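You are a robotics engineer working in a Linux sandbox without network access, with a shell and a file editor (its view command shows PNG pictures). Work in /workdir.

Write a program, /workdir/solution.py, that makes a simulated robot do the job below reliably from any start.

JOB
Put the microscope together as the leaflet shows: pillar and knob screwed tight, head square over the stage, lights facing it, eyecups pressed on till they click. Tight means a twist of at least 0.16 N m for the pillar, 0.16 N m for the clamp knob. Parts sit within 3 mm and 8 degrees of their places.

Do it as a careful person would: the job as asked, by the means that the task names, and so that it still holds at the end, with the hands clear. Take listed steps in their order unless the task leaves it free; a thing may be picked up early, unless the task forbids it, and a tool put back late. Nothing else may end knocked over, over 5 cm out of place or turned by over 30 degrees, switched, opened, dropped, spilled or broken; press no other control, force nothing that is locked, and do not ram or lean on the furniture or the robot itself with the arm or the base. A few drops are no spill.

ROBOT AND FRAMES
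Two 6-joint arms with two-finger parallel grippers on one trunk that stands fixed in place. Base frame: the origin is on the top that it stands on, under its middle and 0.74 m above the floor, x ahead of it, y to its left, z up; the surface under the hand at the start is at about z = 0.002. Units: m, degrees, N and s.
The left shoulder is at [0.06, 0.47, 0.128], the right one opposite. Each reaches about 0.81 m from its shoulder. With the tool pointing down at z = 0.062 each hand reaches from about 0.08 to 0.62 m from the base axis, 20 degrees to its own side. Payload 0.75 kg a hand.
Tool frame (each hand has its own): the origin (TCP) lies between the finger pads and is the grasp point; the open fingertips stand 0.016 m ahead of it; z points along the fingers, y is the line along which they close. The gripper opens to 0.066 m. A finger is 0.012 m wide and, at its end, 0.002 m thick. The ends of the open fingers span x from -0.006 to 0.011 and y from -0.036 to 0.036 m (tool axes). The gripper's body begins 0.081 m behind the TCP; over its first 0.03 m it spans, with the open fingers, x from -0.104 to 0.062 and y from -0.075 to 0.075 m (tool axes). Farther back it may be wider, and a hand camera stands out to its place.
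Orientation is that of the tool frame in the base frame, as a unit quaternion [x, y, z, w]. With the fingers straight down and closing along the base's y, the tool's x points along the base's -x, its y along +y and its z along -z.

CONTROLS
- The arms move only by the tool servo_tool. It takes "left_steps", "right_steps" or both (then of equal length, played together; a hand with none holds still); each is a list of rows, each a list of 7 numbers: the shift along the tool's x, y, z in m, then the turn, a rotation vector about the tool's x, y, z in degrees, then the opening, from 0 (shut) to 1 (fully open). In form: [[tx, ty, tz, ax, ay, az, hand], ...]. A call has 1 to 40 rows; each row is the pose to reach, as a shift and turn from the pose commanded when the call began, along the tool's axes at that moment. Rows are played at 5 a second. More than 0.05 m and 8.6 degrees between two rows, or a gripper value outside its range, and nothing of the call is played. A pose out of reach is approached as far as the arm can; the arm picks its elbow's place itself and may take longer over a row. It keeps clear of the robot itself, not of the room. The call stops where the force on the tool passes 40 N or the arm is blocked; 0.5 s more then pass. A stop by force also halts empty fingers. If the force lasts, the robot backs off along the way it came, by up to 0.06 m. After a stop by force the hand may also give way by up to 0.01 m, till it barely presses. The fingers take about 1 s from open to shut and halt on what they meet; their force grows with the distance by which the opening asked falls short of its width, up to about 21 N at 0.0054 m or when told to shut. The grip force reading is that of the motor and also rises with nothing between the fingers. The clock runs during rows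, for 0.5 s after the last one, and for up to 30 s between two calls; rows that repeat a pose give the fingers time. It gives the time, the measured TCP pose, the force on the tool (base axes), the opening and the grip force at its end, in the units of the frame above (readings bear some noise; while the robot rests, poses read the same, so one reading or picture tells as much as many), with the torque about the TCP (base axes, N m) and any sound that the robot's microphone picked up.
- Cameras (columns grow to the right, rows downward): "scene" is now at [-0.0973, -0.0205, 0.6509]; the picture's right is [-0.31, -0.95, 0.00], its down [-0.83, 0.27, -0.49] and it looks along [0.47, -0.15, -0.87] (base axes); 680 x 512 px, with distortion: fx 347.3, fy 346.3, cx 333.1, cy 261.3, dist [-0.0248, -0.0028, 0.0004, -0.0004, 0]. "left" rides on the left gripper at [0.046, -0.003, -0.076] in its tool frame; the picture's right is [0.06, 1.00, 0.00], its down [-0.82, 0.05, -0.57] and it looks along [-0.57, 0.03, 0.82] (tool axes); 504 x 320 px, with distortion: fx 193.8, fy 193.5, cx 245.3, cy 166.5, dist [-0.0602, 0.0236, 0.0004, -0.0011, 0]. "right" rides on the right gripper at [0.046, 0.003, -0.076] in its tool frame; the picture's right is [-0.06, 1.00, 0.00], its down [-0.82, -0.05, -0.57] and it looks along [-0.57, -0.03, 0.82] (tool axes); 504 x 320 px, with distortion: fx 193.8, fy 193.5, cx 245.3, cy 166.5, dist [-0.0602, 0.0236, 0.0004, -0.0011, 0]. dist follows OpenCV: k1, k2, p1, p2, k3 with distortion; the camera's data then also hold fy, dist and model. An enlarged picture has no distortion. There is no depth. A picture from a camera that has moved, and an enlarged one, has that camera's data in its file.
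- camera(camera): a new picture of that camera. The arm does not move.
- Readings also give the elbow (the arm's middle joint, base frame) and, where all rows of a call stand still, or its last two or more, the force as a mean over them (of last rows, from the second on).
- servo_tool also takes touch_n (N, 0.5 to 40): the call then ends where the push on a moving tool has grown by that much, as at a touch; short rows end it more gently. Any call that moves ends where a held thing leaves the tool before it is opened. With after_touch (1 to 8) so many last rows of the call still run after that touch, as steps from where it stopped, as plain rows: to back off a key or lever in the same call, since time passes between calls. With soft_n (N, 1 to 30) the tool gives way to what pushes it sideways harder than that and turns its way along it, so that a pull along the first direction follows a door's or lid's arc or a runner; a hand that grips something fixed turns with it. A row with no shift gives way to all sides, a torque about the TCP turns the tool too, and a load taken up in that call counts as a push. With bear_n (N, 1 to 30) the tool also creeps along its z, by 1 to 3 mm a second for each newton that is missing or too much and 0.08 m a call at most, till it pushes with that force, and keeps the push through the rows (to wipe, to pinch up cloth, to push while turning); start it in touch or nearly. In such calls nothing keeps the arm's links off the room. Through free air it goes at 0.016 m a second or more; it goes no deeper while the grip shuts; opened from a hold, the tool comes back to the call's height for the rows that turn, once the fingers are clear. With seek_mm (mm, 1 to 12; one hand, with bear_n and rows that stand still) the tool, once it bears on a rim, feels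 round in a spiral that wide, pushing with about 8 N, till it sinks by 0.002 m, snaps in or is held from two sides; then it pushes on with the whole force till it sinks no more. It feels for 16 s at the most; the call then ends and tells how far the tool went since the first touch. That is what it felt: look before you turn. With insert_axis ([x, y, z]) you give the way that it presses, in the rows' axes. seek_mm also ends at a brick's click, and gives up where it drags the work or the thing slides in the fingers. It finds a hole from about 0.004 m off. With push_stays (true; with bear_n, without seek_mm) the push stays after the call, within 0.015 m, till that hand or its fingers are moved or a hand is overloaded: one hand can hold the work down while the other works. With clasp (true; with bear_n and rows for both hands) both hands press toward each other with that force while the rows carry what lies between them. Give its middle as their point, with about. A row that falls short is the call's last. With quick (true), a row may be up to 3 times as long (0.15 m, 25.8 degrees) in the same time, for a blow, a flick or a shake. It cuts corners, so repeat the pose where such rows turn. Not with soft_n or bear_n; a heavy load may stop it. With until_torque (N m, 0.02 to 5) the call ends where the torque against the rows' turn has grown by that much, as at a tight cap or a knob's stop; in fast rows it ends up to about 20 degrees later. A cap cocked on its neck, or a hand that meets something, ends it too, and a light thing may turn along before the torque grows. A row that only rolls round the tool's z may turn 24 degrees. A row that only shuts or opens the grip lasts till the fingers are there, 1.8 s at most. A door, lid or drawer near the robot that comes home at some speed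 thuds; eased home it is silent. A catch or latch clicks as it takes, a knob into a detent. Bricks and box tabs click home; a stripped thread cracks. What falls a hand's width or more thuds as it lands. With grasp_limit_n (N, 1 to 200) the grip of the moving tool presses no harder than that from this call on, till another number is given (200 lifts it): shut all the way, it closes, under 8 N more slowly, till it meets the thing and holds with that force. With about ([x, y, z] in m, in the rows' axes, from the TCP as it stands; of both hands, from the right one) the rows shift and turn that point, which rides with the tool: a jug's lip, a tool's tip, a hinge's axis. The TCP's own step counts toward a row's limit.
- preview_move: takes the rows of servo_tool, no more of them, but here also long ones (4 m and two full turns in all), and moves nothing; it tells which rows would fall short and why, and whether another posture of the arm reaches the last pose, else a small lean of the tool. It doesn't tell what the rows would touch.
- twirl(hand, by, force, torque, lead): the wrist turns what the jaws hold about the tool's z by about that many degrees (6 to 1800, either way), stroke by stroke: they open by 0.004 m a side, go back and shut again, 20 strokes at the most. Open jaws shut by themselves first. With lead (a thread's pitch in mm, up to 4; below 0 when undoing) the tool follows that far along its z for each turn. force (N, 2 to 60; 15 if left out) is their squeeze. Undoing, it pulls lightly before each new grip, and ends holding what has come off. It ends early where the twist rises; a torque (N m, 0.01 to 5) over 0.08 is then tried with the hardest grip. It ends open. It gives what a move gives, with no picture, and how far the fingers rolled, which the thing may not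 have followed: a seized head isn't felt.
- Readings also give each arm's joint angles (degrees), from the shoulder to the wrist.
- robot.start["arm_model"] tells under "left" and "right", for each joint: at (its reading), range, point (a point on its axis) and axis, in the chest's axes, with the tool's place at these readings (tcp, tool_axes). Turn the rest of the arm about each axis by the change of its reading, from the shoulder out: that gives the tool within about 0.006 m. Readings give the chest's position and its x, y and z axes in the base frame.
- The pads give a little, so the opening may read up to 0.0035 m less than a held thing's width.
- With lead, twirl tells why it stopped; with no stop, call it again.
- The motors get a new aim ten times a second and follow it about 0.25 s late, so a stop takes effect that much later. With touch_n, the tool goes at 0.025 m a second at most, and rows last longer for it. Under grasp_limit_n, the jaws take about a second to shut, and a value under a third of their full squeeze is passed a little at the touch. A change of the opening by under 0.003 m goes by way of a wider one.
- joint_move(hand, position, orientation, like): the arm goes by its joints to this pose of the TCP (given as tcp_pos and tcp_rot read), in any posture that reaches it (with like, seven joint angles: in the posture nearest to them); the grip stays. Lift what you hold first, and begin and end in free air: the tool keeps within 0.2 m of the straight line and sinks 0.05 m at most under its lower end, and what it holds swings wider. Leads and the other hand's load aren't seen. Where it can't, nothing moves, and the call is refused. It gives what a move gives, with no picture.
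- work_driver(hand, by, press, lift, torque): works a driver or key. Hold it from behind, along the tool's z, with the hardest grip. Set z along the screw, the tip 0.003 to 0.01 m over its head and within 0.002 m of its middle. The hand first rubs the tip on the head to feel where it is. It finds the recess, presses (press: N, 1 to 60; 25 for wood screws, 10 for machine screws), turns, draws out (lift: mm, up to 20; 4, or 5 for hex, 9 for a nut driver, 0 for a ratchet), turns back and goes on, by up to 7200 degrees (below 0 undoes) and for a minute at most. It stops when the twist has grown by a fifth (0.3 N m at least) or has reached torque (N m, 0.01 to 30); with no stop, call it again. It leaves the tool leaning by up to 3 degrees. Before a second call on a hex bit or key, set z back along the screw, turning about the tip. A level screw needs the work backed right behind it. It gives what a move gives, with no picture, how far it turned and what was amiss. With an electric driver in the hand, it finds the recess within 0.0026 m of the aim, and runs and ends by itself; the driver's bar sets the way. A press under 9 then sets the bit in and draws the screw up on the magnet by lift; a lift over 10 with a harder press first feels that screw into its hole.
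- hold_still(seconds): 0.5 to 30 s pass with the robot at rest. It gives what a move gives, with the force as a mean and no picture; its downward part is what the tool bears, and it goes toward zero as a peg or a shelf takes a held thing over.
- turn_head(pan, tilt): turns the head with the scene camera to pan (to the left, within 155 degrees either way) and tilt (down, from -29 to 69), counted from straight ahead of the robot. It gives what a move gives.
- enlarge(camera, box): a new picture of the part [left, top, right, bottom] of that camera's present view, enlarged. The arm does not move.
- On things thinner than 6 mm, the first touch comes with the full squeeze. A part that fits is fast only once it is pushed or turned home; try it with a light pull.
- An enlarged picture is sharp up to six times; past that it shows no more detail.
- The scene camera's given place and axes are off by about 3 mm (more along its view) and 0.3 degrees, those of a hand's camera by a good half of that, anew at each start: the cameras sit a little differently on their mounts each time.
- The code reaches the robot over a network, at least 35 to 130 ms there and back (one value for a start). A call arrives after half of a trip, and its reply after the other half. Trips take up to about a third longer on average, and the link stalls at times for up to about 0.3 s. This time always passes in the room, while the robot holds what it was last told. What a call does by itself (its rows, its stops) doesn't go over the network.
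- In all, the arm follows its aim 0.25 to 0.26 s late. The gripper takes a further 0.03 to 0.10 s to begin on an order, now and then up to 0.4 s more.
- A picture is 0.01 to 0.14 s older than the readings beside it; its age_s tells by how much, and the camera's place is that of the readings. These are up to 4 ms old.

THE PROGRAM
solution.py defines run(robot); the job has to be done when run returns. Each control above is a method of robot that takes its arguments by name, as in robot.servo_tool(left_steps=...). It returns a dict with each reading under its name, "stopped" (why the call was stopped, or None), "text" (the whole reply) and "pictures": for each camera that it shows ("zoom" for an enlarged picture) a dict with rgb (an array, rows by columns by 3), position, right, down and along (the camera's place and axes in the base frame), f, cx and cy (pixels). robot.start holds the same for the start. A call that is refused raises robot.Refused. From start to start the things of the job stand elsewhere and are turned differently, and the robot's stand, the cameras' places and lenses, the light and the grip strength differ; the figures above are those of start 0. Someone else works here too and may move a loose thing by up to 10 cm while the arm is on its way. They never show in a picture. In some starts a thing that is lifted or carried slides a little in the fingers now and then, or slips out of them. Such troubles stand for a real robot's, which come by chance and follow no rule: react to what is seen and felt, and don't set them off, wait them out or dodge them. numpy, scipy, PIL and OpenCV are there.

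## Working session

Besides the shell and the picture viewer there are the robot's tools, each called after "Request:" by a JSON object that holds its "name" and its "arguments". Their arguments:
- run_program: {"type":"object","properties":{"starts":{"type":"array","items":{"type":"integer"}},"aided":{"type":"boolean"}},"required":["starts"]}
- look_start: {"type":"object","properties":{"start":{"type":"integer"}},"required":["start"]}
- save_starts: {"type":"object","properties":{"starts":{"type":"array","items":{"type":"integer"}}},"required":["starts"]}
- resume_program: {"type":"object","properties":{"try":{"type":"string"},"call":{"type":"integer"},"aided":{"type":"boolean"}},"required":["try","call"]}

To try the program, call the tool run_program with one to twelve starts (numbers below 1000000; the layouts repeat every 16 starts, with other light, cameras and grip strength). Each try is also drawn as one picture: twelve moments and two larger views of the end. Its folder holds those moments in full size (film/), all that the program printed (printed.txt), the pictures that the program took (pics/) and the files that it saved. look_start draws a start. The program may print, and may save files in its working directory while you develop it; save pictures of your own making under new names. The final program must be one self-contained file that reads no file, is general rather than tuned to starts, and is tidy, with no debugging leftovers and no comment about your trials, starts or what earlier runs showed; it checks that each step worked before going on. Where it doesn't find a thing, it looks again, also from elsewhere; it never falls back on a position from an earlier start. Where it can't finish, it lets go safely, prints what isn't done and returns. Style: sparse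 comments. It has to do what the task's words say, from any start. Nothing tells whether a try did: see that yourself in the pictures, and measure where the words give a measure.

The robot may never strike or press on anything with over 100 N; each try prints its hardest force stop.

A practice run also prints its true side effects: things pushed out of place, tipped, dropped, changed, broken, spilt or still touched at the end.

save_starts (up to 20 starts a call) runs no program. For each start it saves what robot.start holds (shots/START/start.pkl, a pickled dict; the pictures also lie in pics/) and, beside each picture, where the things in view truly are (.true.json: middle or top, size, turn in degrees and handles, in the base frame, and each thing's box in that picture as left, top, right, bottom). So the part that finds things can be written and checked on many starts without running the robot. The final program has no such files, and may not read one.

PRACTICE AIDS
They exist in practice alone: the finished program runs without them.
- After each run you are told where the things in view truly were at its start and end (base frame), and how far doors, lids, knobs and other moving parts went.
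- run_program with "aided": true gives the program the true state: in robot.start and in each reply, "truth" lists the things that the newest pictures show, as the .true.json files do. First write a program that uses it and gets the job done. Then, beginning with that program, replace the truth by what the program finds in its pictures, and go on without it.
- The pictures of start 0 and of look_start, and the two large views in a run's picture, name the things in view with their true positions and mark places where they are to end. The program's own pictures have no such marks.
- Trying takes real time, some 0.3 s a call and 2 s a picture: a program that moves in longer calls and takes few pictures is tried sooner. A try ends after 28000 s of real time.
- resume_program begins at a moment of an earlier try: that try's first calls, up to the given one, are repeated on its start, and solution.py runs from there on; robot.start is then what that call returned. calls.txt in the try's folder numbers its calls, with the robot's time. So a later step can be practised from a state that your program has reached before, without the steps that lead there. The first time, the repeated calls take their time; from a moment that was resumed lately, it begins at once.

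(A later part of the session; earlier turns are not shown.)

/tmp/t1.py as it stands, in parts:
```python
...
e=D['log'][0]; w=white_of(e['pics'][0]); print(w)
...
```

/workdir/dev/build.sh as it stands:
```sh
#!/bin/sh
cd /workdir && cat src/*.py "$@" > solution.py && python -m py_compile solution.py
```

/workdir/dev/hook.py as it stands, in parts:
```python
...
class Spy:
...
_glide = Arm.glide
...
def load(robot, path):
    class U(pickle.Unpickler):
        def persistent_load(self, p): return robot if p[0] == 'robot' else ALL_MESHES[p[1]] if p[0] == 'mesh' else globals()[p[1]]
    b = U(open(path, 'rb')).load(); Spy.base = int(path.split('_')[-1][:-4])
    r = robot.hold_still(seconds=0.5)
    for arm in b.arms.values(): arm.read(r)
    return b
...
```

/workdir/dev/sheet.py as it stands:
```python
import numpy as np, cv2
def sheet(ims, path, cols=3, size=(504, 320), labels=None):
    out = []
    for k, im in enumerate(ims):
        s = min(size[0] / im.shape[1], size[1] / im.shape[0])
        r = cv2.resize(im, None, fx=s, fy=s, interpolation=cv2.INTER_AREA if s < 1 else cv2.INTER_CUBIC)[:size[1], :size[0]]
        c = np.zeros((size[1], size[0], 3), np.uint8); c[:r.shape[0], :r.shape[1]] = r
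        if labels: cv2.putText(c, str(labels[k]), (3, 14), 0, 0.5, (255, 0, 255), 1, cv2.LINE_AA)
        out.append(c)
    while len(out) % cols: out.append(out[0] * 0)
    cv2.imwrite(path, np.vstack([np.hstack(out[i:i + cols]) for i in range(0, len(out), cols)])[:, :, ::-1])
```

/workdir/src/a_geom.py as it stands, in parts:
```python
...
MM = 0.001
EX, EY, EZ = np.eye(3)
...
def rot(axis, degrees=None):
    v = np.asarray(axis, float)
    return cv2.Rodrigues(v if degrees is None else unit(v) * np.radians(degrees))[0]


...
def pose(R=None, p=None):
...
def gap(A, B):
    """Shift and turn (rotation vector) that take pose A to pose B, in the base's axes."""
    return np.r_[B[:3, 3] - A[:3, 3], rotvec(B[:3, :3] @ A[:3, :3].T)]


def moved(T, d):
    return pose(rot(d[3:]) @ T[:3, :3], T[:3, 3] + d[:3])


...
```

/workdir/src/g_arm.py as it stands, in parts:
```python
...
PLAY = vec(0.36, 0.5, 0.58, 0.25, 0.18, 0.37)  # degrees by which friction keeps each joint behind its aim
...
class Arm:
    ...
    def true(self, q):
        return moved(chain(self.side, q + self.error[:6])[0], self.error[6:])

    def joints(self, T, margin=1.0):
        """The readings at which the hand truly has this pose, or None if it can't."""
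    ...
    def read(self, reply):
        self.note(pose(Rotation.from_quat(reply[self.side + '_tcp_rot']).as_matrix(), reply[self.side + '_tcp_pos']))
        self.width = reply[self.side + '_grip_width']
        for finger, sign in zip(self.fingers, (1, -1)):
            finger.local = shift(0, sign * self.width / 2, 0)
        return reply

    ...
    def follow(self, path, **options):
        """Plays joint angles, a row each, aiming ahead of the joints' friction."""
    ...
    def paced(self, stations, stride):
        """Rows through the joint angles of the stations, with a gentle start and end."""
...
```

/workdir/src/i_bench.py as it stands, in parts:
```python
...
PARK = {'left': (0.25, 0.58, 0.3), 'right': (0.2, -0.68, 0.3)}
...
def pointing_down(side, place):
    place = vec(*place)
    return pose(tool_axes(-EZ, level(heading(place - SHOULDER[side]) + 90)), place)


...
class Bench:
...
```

Request:
{"name": "resume_program", "arguments": {"try": "008_start9", "call": 62, "aided": true}}

```text
start 9: the program ran to its end; ended at 124 s after 51 calls; force stops 0; side effects: none; picture: runs/010_start9/film.png
truly, at the start (base frame, m): microscope base middle [0.31, -0.181, 0.019], turned -100.0 degrees; gooseneck light middle [0.216, 0.007, 0.009], turned -58.0 degrees; gooseneck light middle [0.5, -0.018, 0.01], turned -14.0 degrees; stage plate middle [0.131, 0.005, 0.004], turned -110.0 degrees; focus bracket middle [0.381, -0.435, 0.025], turned 75.0 degrees; microscope head middle [0.172, -0.342, 0.052], turned -20.0 degrees; eyepiece middle [0.22, -0.431, 0.022], turned -146.0 degrees; eyepiece middle [0.275, -0.34, 0.022], turned 31.0 degrees; pillar middle [0.458, 0.046, 0.076], turned 157.0 degrees; clamp knob middle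 [0.339, 0.044, 0.014], turned 161.0 degrees; eyecup middle [0.337, -0.307, 0.012], turned -101.0 degrees; eyecup middle [0.476, -0.304, 0.012], turned -156.0 degrees; keypad middle [0.308, 0.54, 0.015], turned -87.0 degrees; back cover middle [0.452, 0.34, 0.008], turned -2.0 degrees; earpiece middle [0.354, 0.311, 0.015], turned -90.0 degrees; display middle [0.308, 0.62, 0.015], turned -94.0 degrees
truly, at the end (base frame, m): microscope base middle [0.31, -0.181, 0.019], turned -100.0 degrees; gooseneck light middle [0.284, -0.13, 0.057], turned -99.0 degrees; gooseneck light middle [0.5, -0.018, 0.01], turned -14.0 degrees; stage plate middle [0.276, -0.175, 0.025], turned -65.0 degrees; focus bracket middle [0.381, -0.435, 0.025], turned 75.0 degrees; microscope head middle [0.172, -0.342, 0.052], turned -20.0 degrees; eyepiece middle [0.275, -0.34, 0.022], turned 31.0 degrees; pillar middle [0.458, 0.046, 0.076], turned 157.0 degrees; clamp knob middle [0.339, 0.044, 0.014], turned 161.0 degrees; eyecup middle [0.337, -0.307, 0.012], turned -101.0 degrees; eyecup middle [0.476, -0.304, 0.012], turned -156.0 degrees; peg rack middle [0.299, -0.052, 0.013], turned -91.0 degrees; keypad middle [0.308, 0.54, 0.015], turned -87.0 degrees; display middle [0.308, 0.62, 0.015], turned -94.0 degrees; sim card middle [0.26, 0.187, 0.013], turned -90.0 degrees; ribbed parts mat middle [0.308, 0.62, 0.008], turned -90.0 degrees
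```

```bash
cd /workdir/runs/010_start9 && cat log.txt
```

```text
[1]    hold_still {'seconds': 0.5} t 77.2 F [0.75, 0.08, -2.88] Tq [0.02, -0.02, 0.1] w 0.0659 | 
[1] plan light cost 5.63 right lean -60.0 q [67.5 52.9 47.7 15.6 99.9 37.3] -> [ 82.6  28.9 105.9 -60.6  75.9 136.2] cpu 2.0
[3]      glide [ 5.5 -3.6 -1.5] [ 0.1  0.  -0.3] -> [-2.1  2.   7.3] [ 0.5 -0.1  0.1] F [5.9, 13.1, 0.4]
[4]      glide [-2.1  2.   7.3] [ 0.5 -0.1  0.1] -> [ 1.2 -0.1 -0.2] [ 0.1 -0.2  0.1] F [0.7, -0.2, -2.7]
[7] look r hand [-0.6 -0.3  1.6] [0.2 0.6 0.6] | light q=0.94 [ 2.9  0.3 -6.5] [ 0.8 -0.3  0.2] cpu 0.5
[8]      glide [ -3.8  -4.7 -27.7] [ 0.3 -1.4 -0.4] -> [-0.3  0.4 -1.1] [-0.1 -0.  -0.4] F [5.5, 12.3, -1.0]
[10] look r hand [ 0.9  0.3 -0.3] [-0.1  0.4 -0.1] | light q=0.88 [ 0.7  0.3 -1.4] [-1.1 -2.8  0.2] cpu 0.2
[11]      glide [-1.5  0.3 -1.1] [ 0.9 -1.9  0.2] -> [-0.3  0.5 -1.4] [-0.4  0.1  0.2] F [4.8, 10.9, -0.9]
[12]      glide [ -5.1  -2.5 -14.2] [-0.4  0.1  0.2] -> [ 0.3 -0.9 -0. ] [-0.   0.  -0.1] F [4.9, 10.3, -0.6]
[13]      glide [-1.  -1.7 -3.7] [-0.   0.  -0.1] -> [-1.1 -1.2 -3.3] [-0.5  0.3 -0.2] F [3.9, 11.0, 0.9]
[14]      glide [-1.1 -1.2 -3.3] [-0.5  0.3 -0.2] -> [ 0.3 -0.1 -3.2] [0.1 0.3 0.4] F [2.1, 0.8, 4.4]
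[15]      glide [ 0.3 -0.1 -3.2] [0.1 0.3 0.4] -> [ 0.2  0.2 -3.3] [-0.3 -0.5  0.1] F [-3.2, -6.4, 5.7]
[16]      glide [ 0.2  0.2 -3.3] [-0.3 -0.5  0.1] -> [ 0.6 -0.2 -3.2] [ 0.2  0.3 -0.2] F [-4.0, -8.6, 7.9]
[17]      glide [ 0.6 -0.2 -3.2] [ 0.2  0.3 -0.2] -> [ 0.5 -0.2 -3.3] [-0.2 -0.4 -0.1] F [-0.5, -3.7, 13.4]
[18] grip 0.000 -> 0.0147 cpu 0.0
[19]      glide [ 0.  0. 30.] [0. 0. 0.] -> [-1.  -1.6 16.4] [0.  0.  0.1] F [1.9, 4.0, -2.9]
[21] look r hand [ 0.4  0.8 -0.6] [-0.1  0.1 -0.1] | light q=0.88 [-1.1 -0.4 -0.2] [ 1.1 -1.4  0.9] cpu 0.3
[23]      glide [ 2.3  0.9 -8. ] [-1.1  0.3 -0. ] -> [-1.7 -0.8 -0.9] [ 0.2 -0.  -0.1] F [-0.9, -5.4, 0.9]
[24]      glide [-1.7 -0.8 -0.9] [ 0.2 -0.  -0.1] -> [-0.4  1.1  2.2] [ 0.  -0.2  0.2] F [0.0, 3.6, -0.9]
[25]      glide [-0.4  1.1  2.2] [ 0.  -0.2  0.2] -> [ 0.9 -0.6 -0.8] [0.1 0.2 0.2] F [0.0, -2.1, -1.7]
[28] look r hand [-1.7  1.1 -2.8] [ 0.7 -0.7  0.1] | light q=0.94 [ 1.4  0.7 -2.2] [-4.1  2.1 -1.5] | base q=0.91 [ 0.  -0.8  0.1] [-0.  -0.  -0.1] cpu 1.0
[29]      glide [  4.3  -2.4 -10.4] [-2.  -0.9 -4.3] -> [ 0.2 -1.4 -0.3] [-0.4  0.1 -0.2] F [-1.2, -4.9, 0.5]
[32] look r hand [0.4 0.5 0.9] [ 0.1 -0.  -0.2] | light q=0.92 [ 0.1 -0.  -0.2] [-0.9  0.5 -0.6] | base q=0.86 [-0.2  0.4  0. ] [-0.  -0.  -0.1] cpu 1.0
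[32] saved hover
[33]      glide [-0.2 -1.2 -4.3] [-0.7 -0.4 -1.3] -> [ 0.1 -0.7  0.9] [-0.2 -0.   0.1] F [-0.8, -4.4, 0.9]
[34]      glide [ 0.1 -0.7  0.9] [-0.2 -0.   0.1] -> [0.1 2.4 1.6] [0.8 0.1 0.1] F [-0.5, 4.6, -2.7]
[35]      glide [0.1 2.4 1.6] [0.8 0.1 0.1] -> [-0.4 -1.7 -0.2] [-0.2 -0.1  0. ] F [-1.7, -1.2, -2.8]
[36]      glide [-0.4 -1.7 -0.2] [-0.2 -0.1  0. ] -> [-0.   0.8  0.8] [-0.2  0.2 -0.1] F [0.8, 5.7, -2.5]
[37]      glide [-0.   0.8  0.8] [-0.2  0.2 -0.1] -> [ 0.3 -0.7 -0.7] [-0.1 -0.2 -0. ] F [0.3, -3.0, -1.9]
[38]      glide [ 0.3 -0.7 -3.7] [-0.1 -0.2 -0. ] -> [-0.2 -0.1 -1.7] [-0.4  0.1 -0.1] F [0.0, 2.0, 1.5]
[39]      glide [-0.2 -0.1 -6.7] [-0.4  0.1 -0.1] -> [ 1.1 -0.7  0.1] [ 0.1 -0.2  0.1] F [-0.9, -5.1, 1.1]
[39] lower 0.004866409243044746
[40]      glide [ 1.1 -0.7 -6.9] [ 0.1 -0.2  0.1] -> [ 0.7 -0.7 -2.6] [-0.4 -0.2  0.2] F [-3.3, -1.0, 7.7]
[41]    servo_tool {'bear_n': 8, 'insert_axis': [0.867, 0.004, 0.499]} t 116.8 F [-4.42, -2.66, 9.03] Tq [-0.06, 0.2, -0.02] w 0.0146 | 
[41]    press -> left [ 0.7 -0.9 -0.6] [-0.1  0.2  0. ]
[44] look r hand [ 0.5 -0.3  0.9] [-0.1 -0.  -0.2] | light q=0.83 [-0.4 -0.2  0.5] [1.8 0.3 0.6] cpu 0.9
[44] result [0.3 0.1 1.5] [-0.3  0.1 -2.1]
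[45]    servo_tool {'bear_n': 15, 'insert_axis': [0.872, 0.008, 0.49]} t 119.9 F [-6.08, -5.13, 14.71] Tq [-0.09, 0.16, 0.0] w 0.0146 | 
[45]    press -> left [-0.6 -0.4 -0.3] [0.3 0.6 2. ]
[46] grip 0.032 -> 0.0314 cpu 0.0
[47]      glide [-32.4  12.6  19.8] [0. 0. 0.] -> [-0.4  1.2  7.6] [0.7 0.3 0.6] F [0.2, -2.1, -2.4]
[50] look r hand [-0.2 -0.1  0.4] [-0.1  0.  -0.2] | light q=0.88 [0.4 0.3 0.8] [-0.4 -0.1  1.6] cpu 0.9
[50] result [ 0.9 -0.1  1.2] [-0.3 -0.2 -0.4]
[51]    truth microscope base [0.31, -0.181, 0.019] yaw -100.0 tilt 0 [0.002, 0.035]
[51]    truth gooseneck light [0.284, -0.13, 0.057] yaw -99.0 tilt 0 [0.022, 0.092]
[51]    truth gooseneck light [0.5, -0.018, 0.01] yaw -14.0 tilt 90 [0.001, 0.018]
[51] saved light
```

```bash
cd /workdir && python - <<'E'
import cv2,glob,json,numpy as np
np.set_printoptions(linewidth=200,precision=1,suppress=True)
fs=sorted(glob.glob('/workdir/runs/010_start9/pics/*zoom*.png'))
for f in (fs[0],fs[1],fs[2]):
    j=json.load(open(f.replace('.png','.json'))); im=cv2.imread(f).astype(float).mean(2)
    print(f[-14:],j['f'],im.shape)
    g=np.abs(np.diff(im,axis=1)); rows=im.shape[0]
    for r in (int(rows*.33),int(rows*.62)):
        cs=np.argsort(-g[r]); used=[]
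        for c in cs[:30]:
            if all(abs(c-u)>10 for u in used) and 8<c<im.shape[1]-9 and len(used)<2: used.append(c); print('  ',r,c,im[r,c-7:c+9])
E
```

```text
s/080_zoom.png 395.6 (319, 504)
   105 290 [ 52.7  50.3  48.7  47.3  47.3  52.3  65.3  91.7 122.  145.7 155.7 160.3 163.3 165.3 169.3 171. ]
   105 249 [145.  145.3 145.  144.7 144.  141.3 133.7 115.   93.7  76.3  59.7  48.3  46.3  44.3  43.3  43. ]
   197 342 [187.  187.  188.7 189.  190.7 192.7 182.  132.3  67.3  39.   40.   39.7  39.   39.3  38.7  39.3]
   197 278 [149.7 194.  228.  234.  229.3 235.  231.  192.  142.  116.3 110.3  96.   74.3  65.   64.7  67.3]
s/081_zoom.png 2781.8 (513, 680)
   169 267 [ 63.7  62.7  78.   97.7  97.3  95.3 102.3 107.7  50.3  20.   41.3  45.7  43.3  42.3  42.3  42. ]
   169 155 [ 39.7  38.7  39.3  40.3  40.7  36.7  35.7  53.   89.  102.3  97.3  95.7  94.   94.7  93.3  93. ]
   318 409 [ 56.7  48.   37.7  30.   30.7  32.7  27.   24.7  60.3  93.3 101.7  98.7 106.  118.  121.3 120.7]
   318 341 [105.  105.   97.7  95.3  98.3  94.   88.   78.   64.   56.   53.3  51.   49.7  46.   46.   45. ]
s/084_zoom.png 362.9 (319, 504)
   105 300 [ 49.   48.3  48.   49.7  50.7  55.   61.   82.7 117.3 141.7 149.3 149.  153.  158.  162.3 165.3]
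   105 249 [140.  140.7 140.  139.3 136.  135.  130.3 113.   80.   55.   46.3  43.3  41.3  40.7  40.7  40.7]
   197 283 [117.  142.  175.  196.7 196.3 190.3 202.7 196.3 153.7 116.  106.  109.3 107.7  95.   74.   64.3]
   197 340 [90.7 90.3 89.7 88.  87.3 87.3 88.  80.3 60.  42.7 42.  41.3 41.7 42.7 41.  40. ]
```

```bash
cd /workdir && cat > dev/x.py <<'E'
def run(robot):
    robot = Spy(robot); b = Bench(robot); out = []
    rng = np.random.default_rng(2)
    for side, places in (('right', [((0.28, -0.25, 0.24), 0), ((0.22, -0.05, 0.24), 20), ((0.35, -0.45, 0.22), 40)]), ('left', [((0.3, 0.25, 0.22), 0)])):
        arm = b.arms[side]
        for p, tilt in places:
            T0 = pointing_down(side, p) @ pose(rot(EY, -tilt))
            arm.follow(arm.paced([arm.q, arm.joints(T0)], 0.04))
            for k in range(45):
                T = moved(arm.T, np.r_[rng.normal(size=3) * [1.2, 1.2, 1.2, 5][k % 4] * MM, np.radians(rng.normal(size=3) * 0.3)] + 0.15 * gap(arm.T, T0))
                q0, p0, qt = arm.q, arm.play, arm.joints(T)
                _glide(arm, T)
                q1 = arm.q
                if k % 3 == 0: arm.read(robot.r.hold_still(seconds=1.5))
                out.append((side, tilt, q0, p0, qt, q1, arm.q, gap(arm.true(q1), T)))
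        if side == 'right': arm.follow(arm.paced([arm.q, arm.joints(pointing_down(side, PARK[side]))], 0.04))
    pickle.dump(out, open('data.pkl', 'wb'))
E
dev/build.sh dev/hook.py dev/x.py
```

```text
(no output)
```

Request:
{"name": "run_program", "arguments": {"starts": [25], "aided": true}}

```text
start 25: the program ran to its end; ended at 288 s after 245 calls; force stops 0; side effects: none; picture: runs/011_start25/film.png
truly, at the start (base frame, m): microscope base middle [0.31, -0.181, 0.019], turned -100.0 degrees; gooseneck light middle [0.216, 0.007, 0.009], turned -58.0 degrees; gooseneck light middle [0.5, -0.018, 0.01], turned -14.0 degrees; stage plate middle [0.131, 0.005, 0.004], turned -110.0 degrees; focus bracket middle [0.381, -0.435, 0.025], turned 75.0 degrees; microscope head middle [0.172, -0.342, 0.052], turned -20.0 degrees; eyepiece middle [0.22, -0.431, 0.022], turned -146.0 degrees; eyepiece middle [0.275, -0.34, 0.022], turned 31.0 degrees; pillar middle [0.458, 0.046, 0.076], turned 157.0 degrees; clamp knob middle [0.339, 0.044, 0.014], turned 161.0 degrees; eyecup middle [0.337, -0.307, 0.012], turned -101.0 degrees; eyecup middle [0.476, -0.304, 0.012], turned -156.0 degrees; keypad middle [0.308, 0.54, 0.015], turned -87.0 degrees; back cover middle [0.452, 0.34, 0.008], turned -2.0 degrees; earpiece middle [0.354, 0.311, 0.015], turned -90.0 degrees; display middle [0.308, 0.62, 0.015], turned -94.0 degrees
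truly, at the end (base frame, m): microscope base middle [0.31, -0.181, 0.019], turned -100.0 degrees; gooseneck light middle [0.216, 0.007, 0.009], turned -58.0 degrees; gooseneck light middle [0.5, -0.018, 0.01], turned -14.0 degrees; stage plate middle [0.131, 0.005, 0.004], turned -110.0 degrees; focus bracket middle [0.381, -0.435, 0.025], turned 75.0 degrees; microscope head middle [0.172, -0.342, 0.052], turned -20.0 degrees; eyepiece middle [0.22, -0.431, 0.022], turned -146.0 degrees; eyepiece middle [0.275, -0.34, 0.022], turned 31.0 degrees; pillar middle [0.458, 0.046, 0.076], turned 157.0 degrees; clamp knob middle [0.339, 0.044, 0.014], turned 161.0 degrees; eyecup middle [0.337, -0.307, 0.012], turned -101.0 degrees; eyecup middle [0.476, -0.304, 0.012], turned -156.0 degrees; round loudspeaker middle [0.308, 0.269, 0.016], turned -90.0 degrees; vibration motor middle [0.308, 0.219, 0.015], turned -90.0 degrees; aerial middle [0.26, 0.251, 0.015], turned -90.0 degrees; large shield can middle [0.354, 0.265, 0.012], turned -90.0 degrees
```

```bash
cd /workdir && cat > /tmp/e.py <<'E'
exec(open('/workdir/dev/lib.py').read())
D=pickle.load(open('/workdir/runs/011_start25/data.pkl','rb'))
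q0,p0,qt,q1,q2,g=(np.array([d[k] for d in D]) for k in range(2,8))
print('cart rms',(g[:,:3]*1000).std(0))
d=qt-q0; p1=np.clip(p0+8*d,-PLAY,PLAY); dp=p1-p0; e=q1-qt
for j in range(6):
    for name,m in (('tiny',np.abs(d[:,j])<.12),('small',(np.abs(d[:,j])>=.12)&(np.abs(d[:,j])<.5)),('big',np.abs(d[:,j])>=.5)):
        s=np.sign(d[m,j]); A=np.c_[s,dp[m,j]]; c=np.linalg.lstsq(A,e[m,j],rcond=None)[0]
        print(j,name,m.sum(),'err=%.2f*sign + %.2f*dplay'%tuple(c),'rms %.3f -> %.3f'%(e[m,j].std(),(e[m,j]-A@c).std()),end=' | ')
    h=np.abs(q2-q1).sum(1)>0; print('creep %.2f'%np.mean((q2-q1)[h,j]*np.sign(p1[h,j])))
E
python /tmp/e.py
```

```text
cart rms [0.7  0.74 1.26]
0 tiny 39 err=0.04*sign + -0.04*dplay rms 0.107 -> 0.102 | 0 small 89 err=0.05*sign + -0.01*dplay rms 0.188 -> 0.182 | 0 big 52 err=-0.07*sign + 0.17*dplay rms 0.204 -> 0.194 | creep 0.05
1 tiny 38 err=0.02*sign + -0.15*dplay rms 0.098 -> 0.092 | 1 small 89 err=0.05*sign + 0.00*dplay rms 0.225 -> 0.218 | 1 big 53 err=-0.01*sign + -0.03*dplay rms 0.209 -> 0.207 | creep 0.04
2 tiny 27 err=0.07*sign + -0.27*dplay rms 0.125 -> 0.102 | 2 small 81 err=0.04*sign + 0.06*dplay rms 0.198 -> 0.180 | 2 big 72 err=-0.02*sign + 0.07*dplay rms 0.201 -> 0.195 | creep 0.09
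3 tiny 37 err=0.06*sign + 0.01*dplay rms 0.192 -> 0.183 | 3 small 90 err=0.13*sign + 0.01*dplay rms 0.273 -> 0.240 | 3 big 53 err=-0.12*sign + 0.37*dplay rms 0.407 -> 0.396 | creep 0.06
4 tiny 37 err=0.00*sign + 0.49*dplay rms 0.227 -> 0.193 | 4 small 73 err=-0.03*sign + 0.66*dplay rms 0.244 -> 0.194 | 4 big 70 err=0.09*sign + 0.02*dplay rms 0.239 -> 0.222 | creep 0.03
5 tiny 28 err=0.26*sign + -0.70*dplay rms 0.329 -> 0.274 | 5 small 78 err=0.08*sign + 0.04*dplay rms 0.274 -> 0.257 | 5 big 74 err=-0.04*sign + 0.14*dplay rms 0.388 -> 0.384 | creep 0.06
```

```bash
cd /workdir; ls -la src dev runs; wc -l src/*.py dev/*.py
```

```text
dev:
total 284
drwxr-xr-x 2 agent agent   4096 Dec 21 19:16 .
drwxr-xr-x 9 agent agent   4096 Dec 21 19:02 ..
-rw-r--r-- 1 agent agent 104500 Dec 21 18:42 ba.pkl
-rw-r--r-- 1 agent agent   3478 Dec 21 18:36 ba.py
-rw-r--r-- 1 agent agent 103785 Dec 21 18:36 ba0.pkl
-rw-r--r-- 1 agent agent   3201 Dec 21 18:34 ba_init.py
-rw-r--r-- 1 agent agent    714 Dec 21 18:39 ba_show.py
-rwxr-xr-x 1 agent agent     93 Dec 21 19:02 build.sh
-rw-r--r-- 1 agent agent   3967 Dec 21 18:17 collect1.py
-rw-r--r-- 1 agent agent   3722 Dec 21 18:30 collect2.py
-rw-r--r-- 1 agent agent   1258 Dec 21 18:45 exp1.py
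-rw-r--r-- 1 agent agent   4993 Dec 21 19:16 hook.py
-rw-r--r-- 1 agent agent   1345 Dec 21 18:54 lib.py
-rw-r--r-- 1 agent agent    437 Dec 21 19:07 looks.py
-rw-r--r-- 1 agent agent   4866 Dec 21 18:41 models.py
-rw-r--r-- 1 agent agent    683 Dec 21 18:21 sheet.py
-rw-r--r-- 1 agent agent    311 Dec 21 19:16 sub.py
-rw-r--r-- 1 agent agent   1022 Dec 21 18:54 t_scan.py
-rw-r--r-- 1 agent agent   1062 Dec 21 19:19 x.py

runs:
total 128
drwxr-xr-x 32 agent agent 4096 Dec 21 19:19 .
drwxr-xr-x  9 agent agent 4096 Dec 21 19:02 ..
drwxr-xr-x  4 agent agent 4096 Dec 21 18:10 002_start0
drwxr-xr-x  4 agent agent 4096 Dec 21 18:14 003_start0
drwxr-xr-x  4 agent agent 4096 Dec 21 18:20 004_start0
drwxr-xr-x  4 agent agent 4096 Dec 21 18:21 004_start9
drwxr-xr-x  4 agent agent 4096 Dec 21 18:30 005_start0
drwxr-xr-x  4 agent agent 4096 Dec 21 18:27 005_start1
drwxr-xr-x  4 agent agent 4096 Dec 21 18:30 005_start2
drwxr-xr-x  4 agent agent 4096 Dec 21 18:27 005_start3
drwxr-xr-x  4 agent agent 4096 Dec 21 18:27 005_start4
drwxr-xr-x  4 agent agent 4096 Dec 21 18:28 005_start5
drwxr-xr-x  4 agent agent 4096 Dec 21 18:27 005_start6
drwxr-xr-x  4 agent agent 4096 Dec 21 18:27 005_start7
drwxr-xr-x  4 agent agent 4096 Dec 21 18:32 006_start1
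drwxr-xr-x  4 agent agent 4096 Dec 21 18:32 006_start10
drwxr-xr-x  4 agent agent 4096 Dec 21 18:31 006_start11
drwxr-xr-x  4 agent agent 4096 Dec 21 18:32 006_start12
drwxr-xr-x  4 agent agent 4096 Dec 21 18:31 006_start13
drwxr-xr-x  4 agent agent 4096 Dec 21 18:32 006_start14
drwxr-xr-x  4 agent agent 4096 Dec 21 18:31 006_start15
drwxr-xr-x  4 agent agent 4096 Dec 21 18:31 006_start3
drwxr-xr-x  4 agent agent 4096 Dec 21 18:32 006_start4
drwxr-xr-x  4 agent agent 4096 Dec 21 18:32 006_start6
drwxr-xr-x  4 agent agent 4096 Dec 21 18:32 006_start7
drwxr-xr-x  4 agent agent 4096 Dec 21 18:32 006_start8
drwxr-xr-x  4 agent agent 4096 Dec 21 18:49 007_start0
drwxr-xr-x  4 agent agent 4096 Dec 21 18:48 007_start9
drwxr-xr-x  4 agent agent 4096 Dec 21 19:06 008_start9
drwxr-xr-x  4 agent agent 4096 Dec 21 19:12 009_start9
drwxr-xr-x  4 agent agent 4096 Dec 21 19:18 010_start9
drwxr-xr-x  4 agent agent 4096 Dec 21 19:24 011_start25

src:
total 84
drwxr-xr-x 2 agent agent  4096 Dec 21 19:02 .
drwxr-xr-x 9 agent agent  4096 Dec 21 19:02 ..
-rw-r--r-- 1 agent agent  2042 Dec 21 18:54 a_geom.py
-rw-r--r-- 1 agent agent  1743 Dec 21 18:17 b_kin.py
-rw-r--r-- 1 agent agent  7242 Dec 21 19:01 c_mesh.py
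-rw-r--r-- 1 agent agent  4656 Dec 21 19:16 d_parts.py
-rw-r--r-- 1 agent agent 10661 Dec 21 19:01 e_view.py
-rw-r--r-- 1 agent agent  8537 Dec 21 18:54 f_scan.py
-rw-r--r-- 1 agent agent  7533 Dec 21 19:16 g_arm.py
-rw-r--r-- 1 agent agent  7346 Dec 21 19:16 h_plan.py
-rw-r--r-- 1 agent agent 11907 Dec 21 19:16 i_bench.py
   96 src/a_geom.py
   35 src/b_kin.py
  162 src/c_mesh.py
   70 src/d_parts.py
  215 src/e_view.py
  170 src/f_scan.py
  166 src/g_arm.py
  163 src/h_plan.py
  232 src/i_bench.py
   65 dev/ba.py
   53 dev/ba_init.py
   16 dev/ba_show.py
   68 dev/collect1.py
   55 dev/collect2.py
   29 dev/exp1.py
   80 dev/hook.py
   21 dev/lib.py
    6 dev/looks.py
   45 dev/models.py
   11 dev/sheet.py
    8 dev/sub.py
   18 dev/t_scan.py
   17 dev/x.py
 1801 total
```

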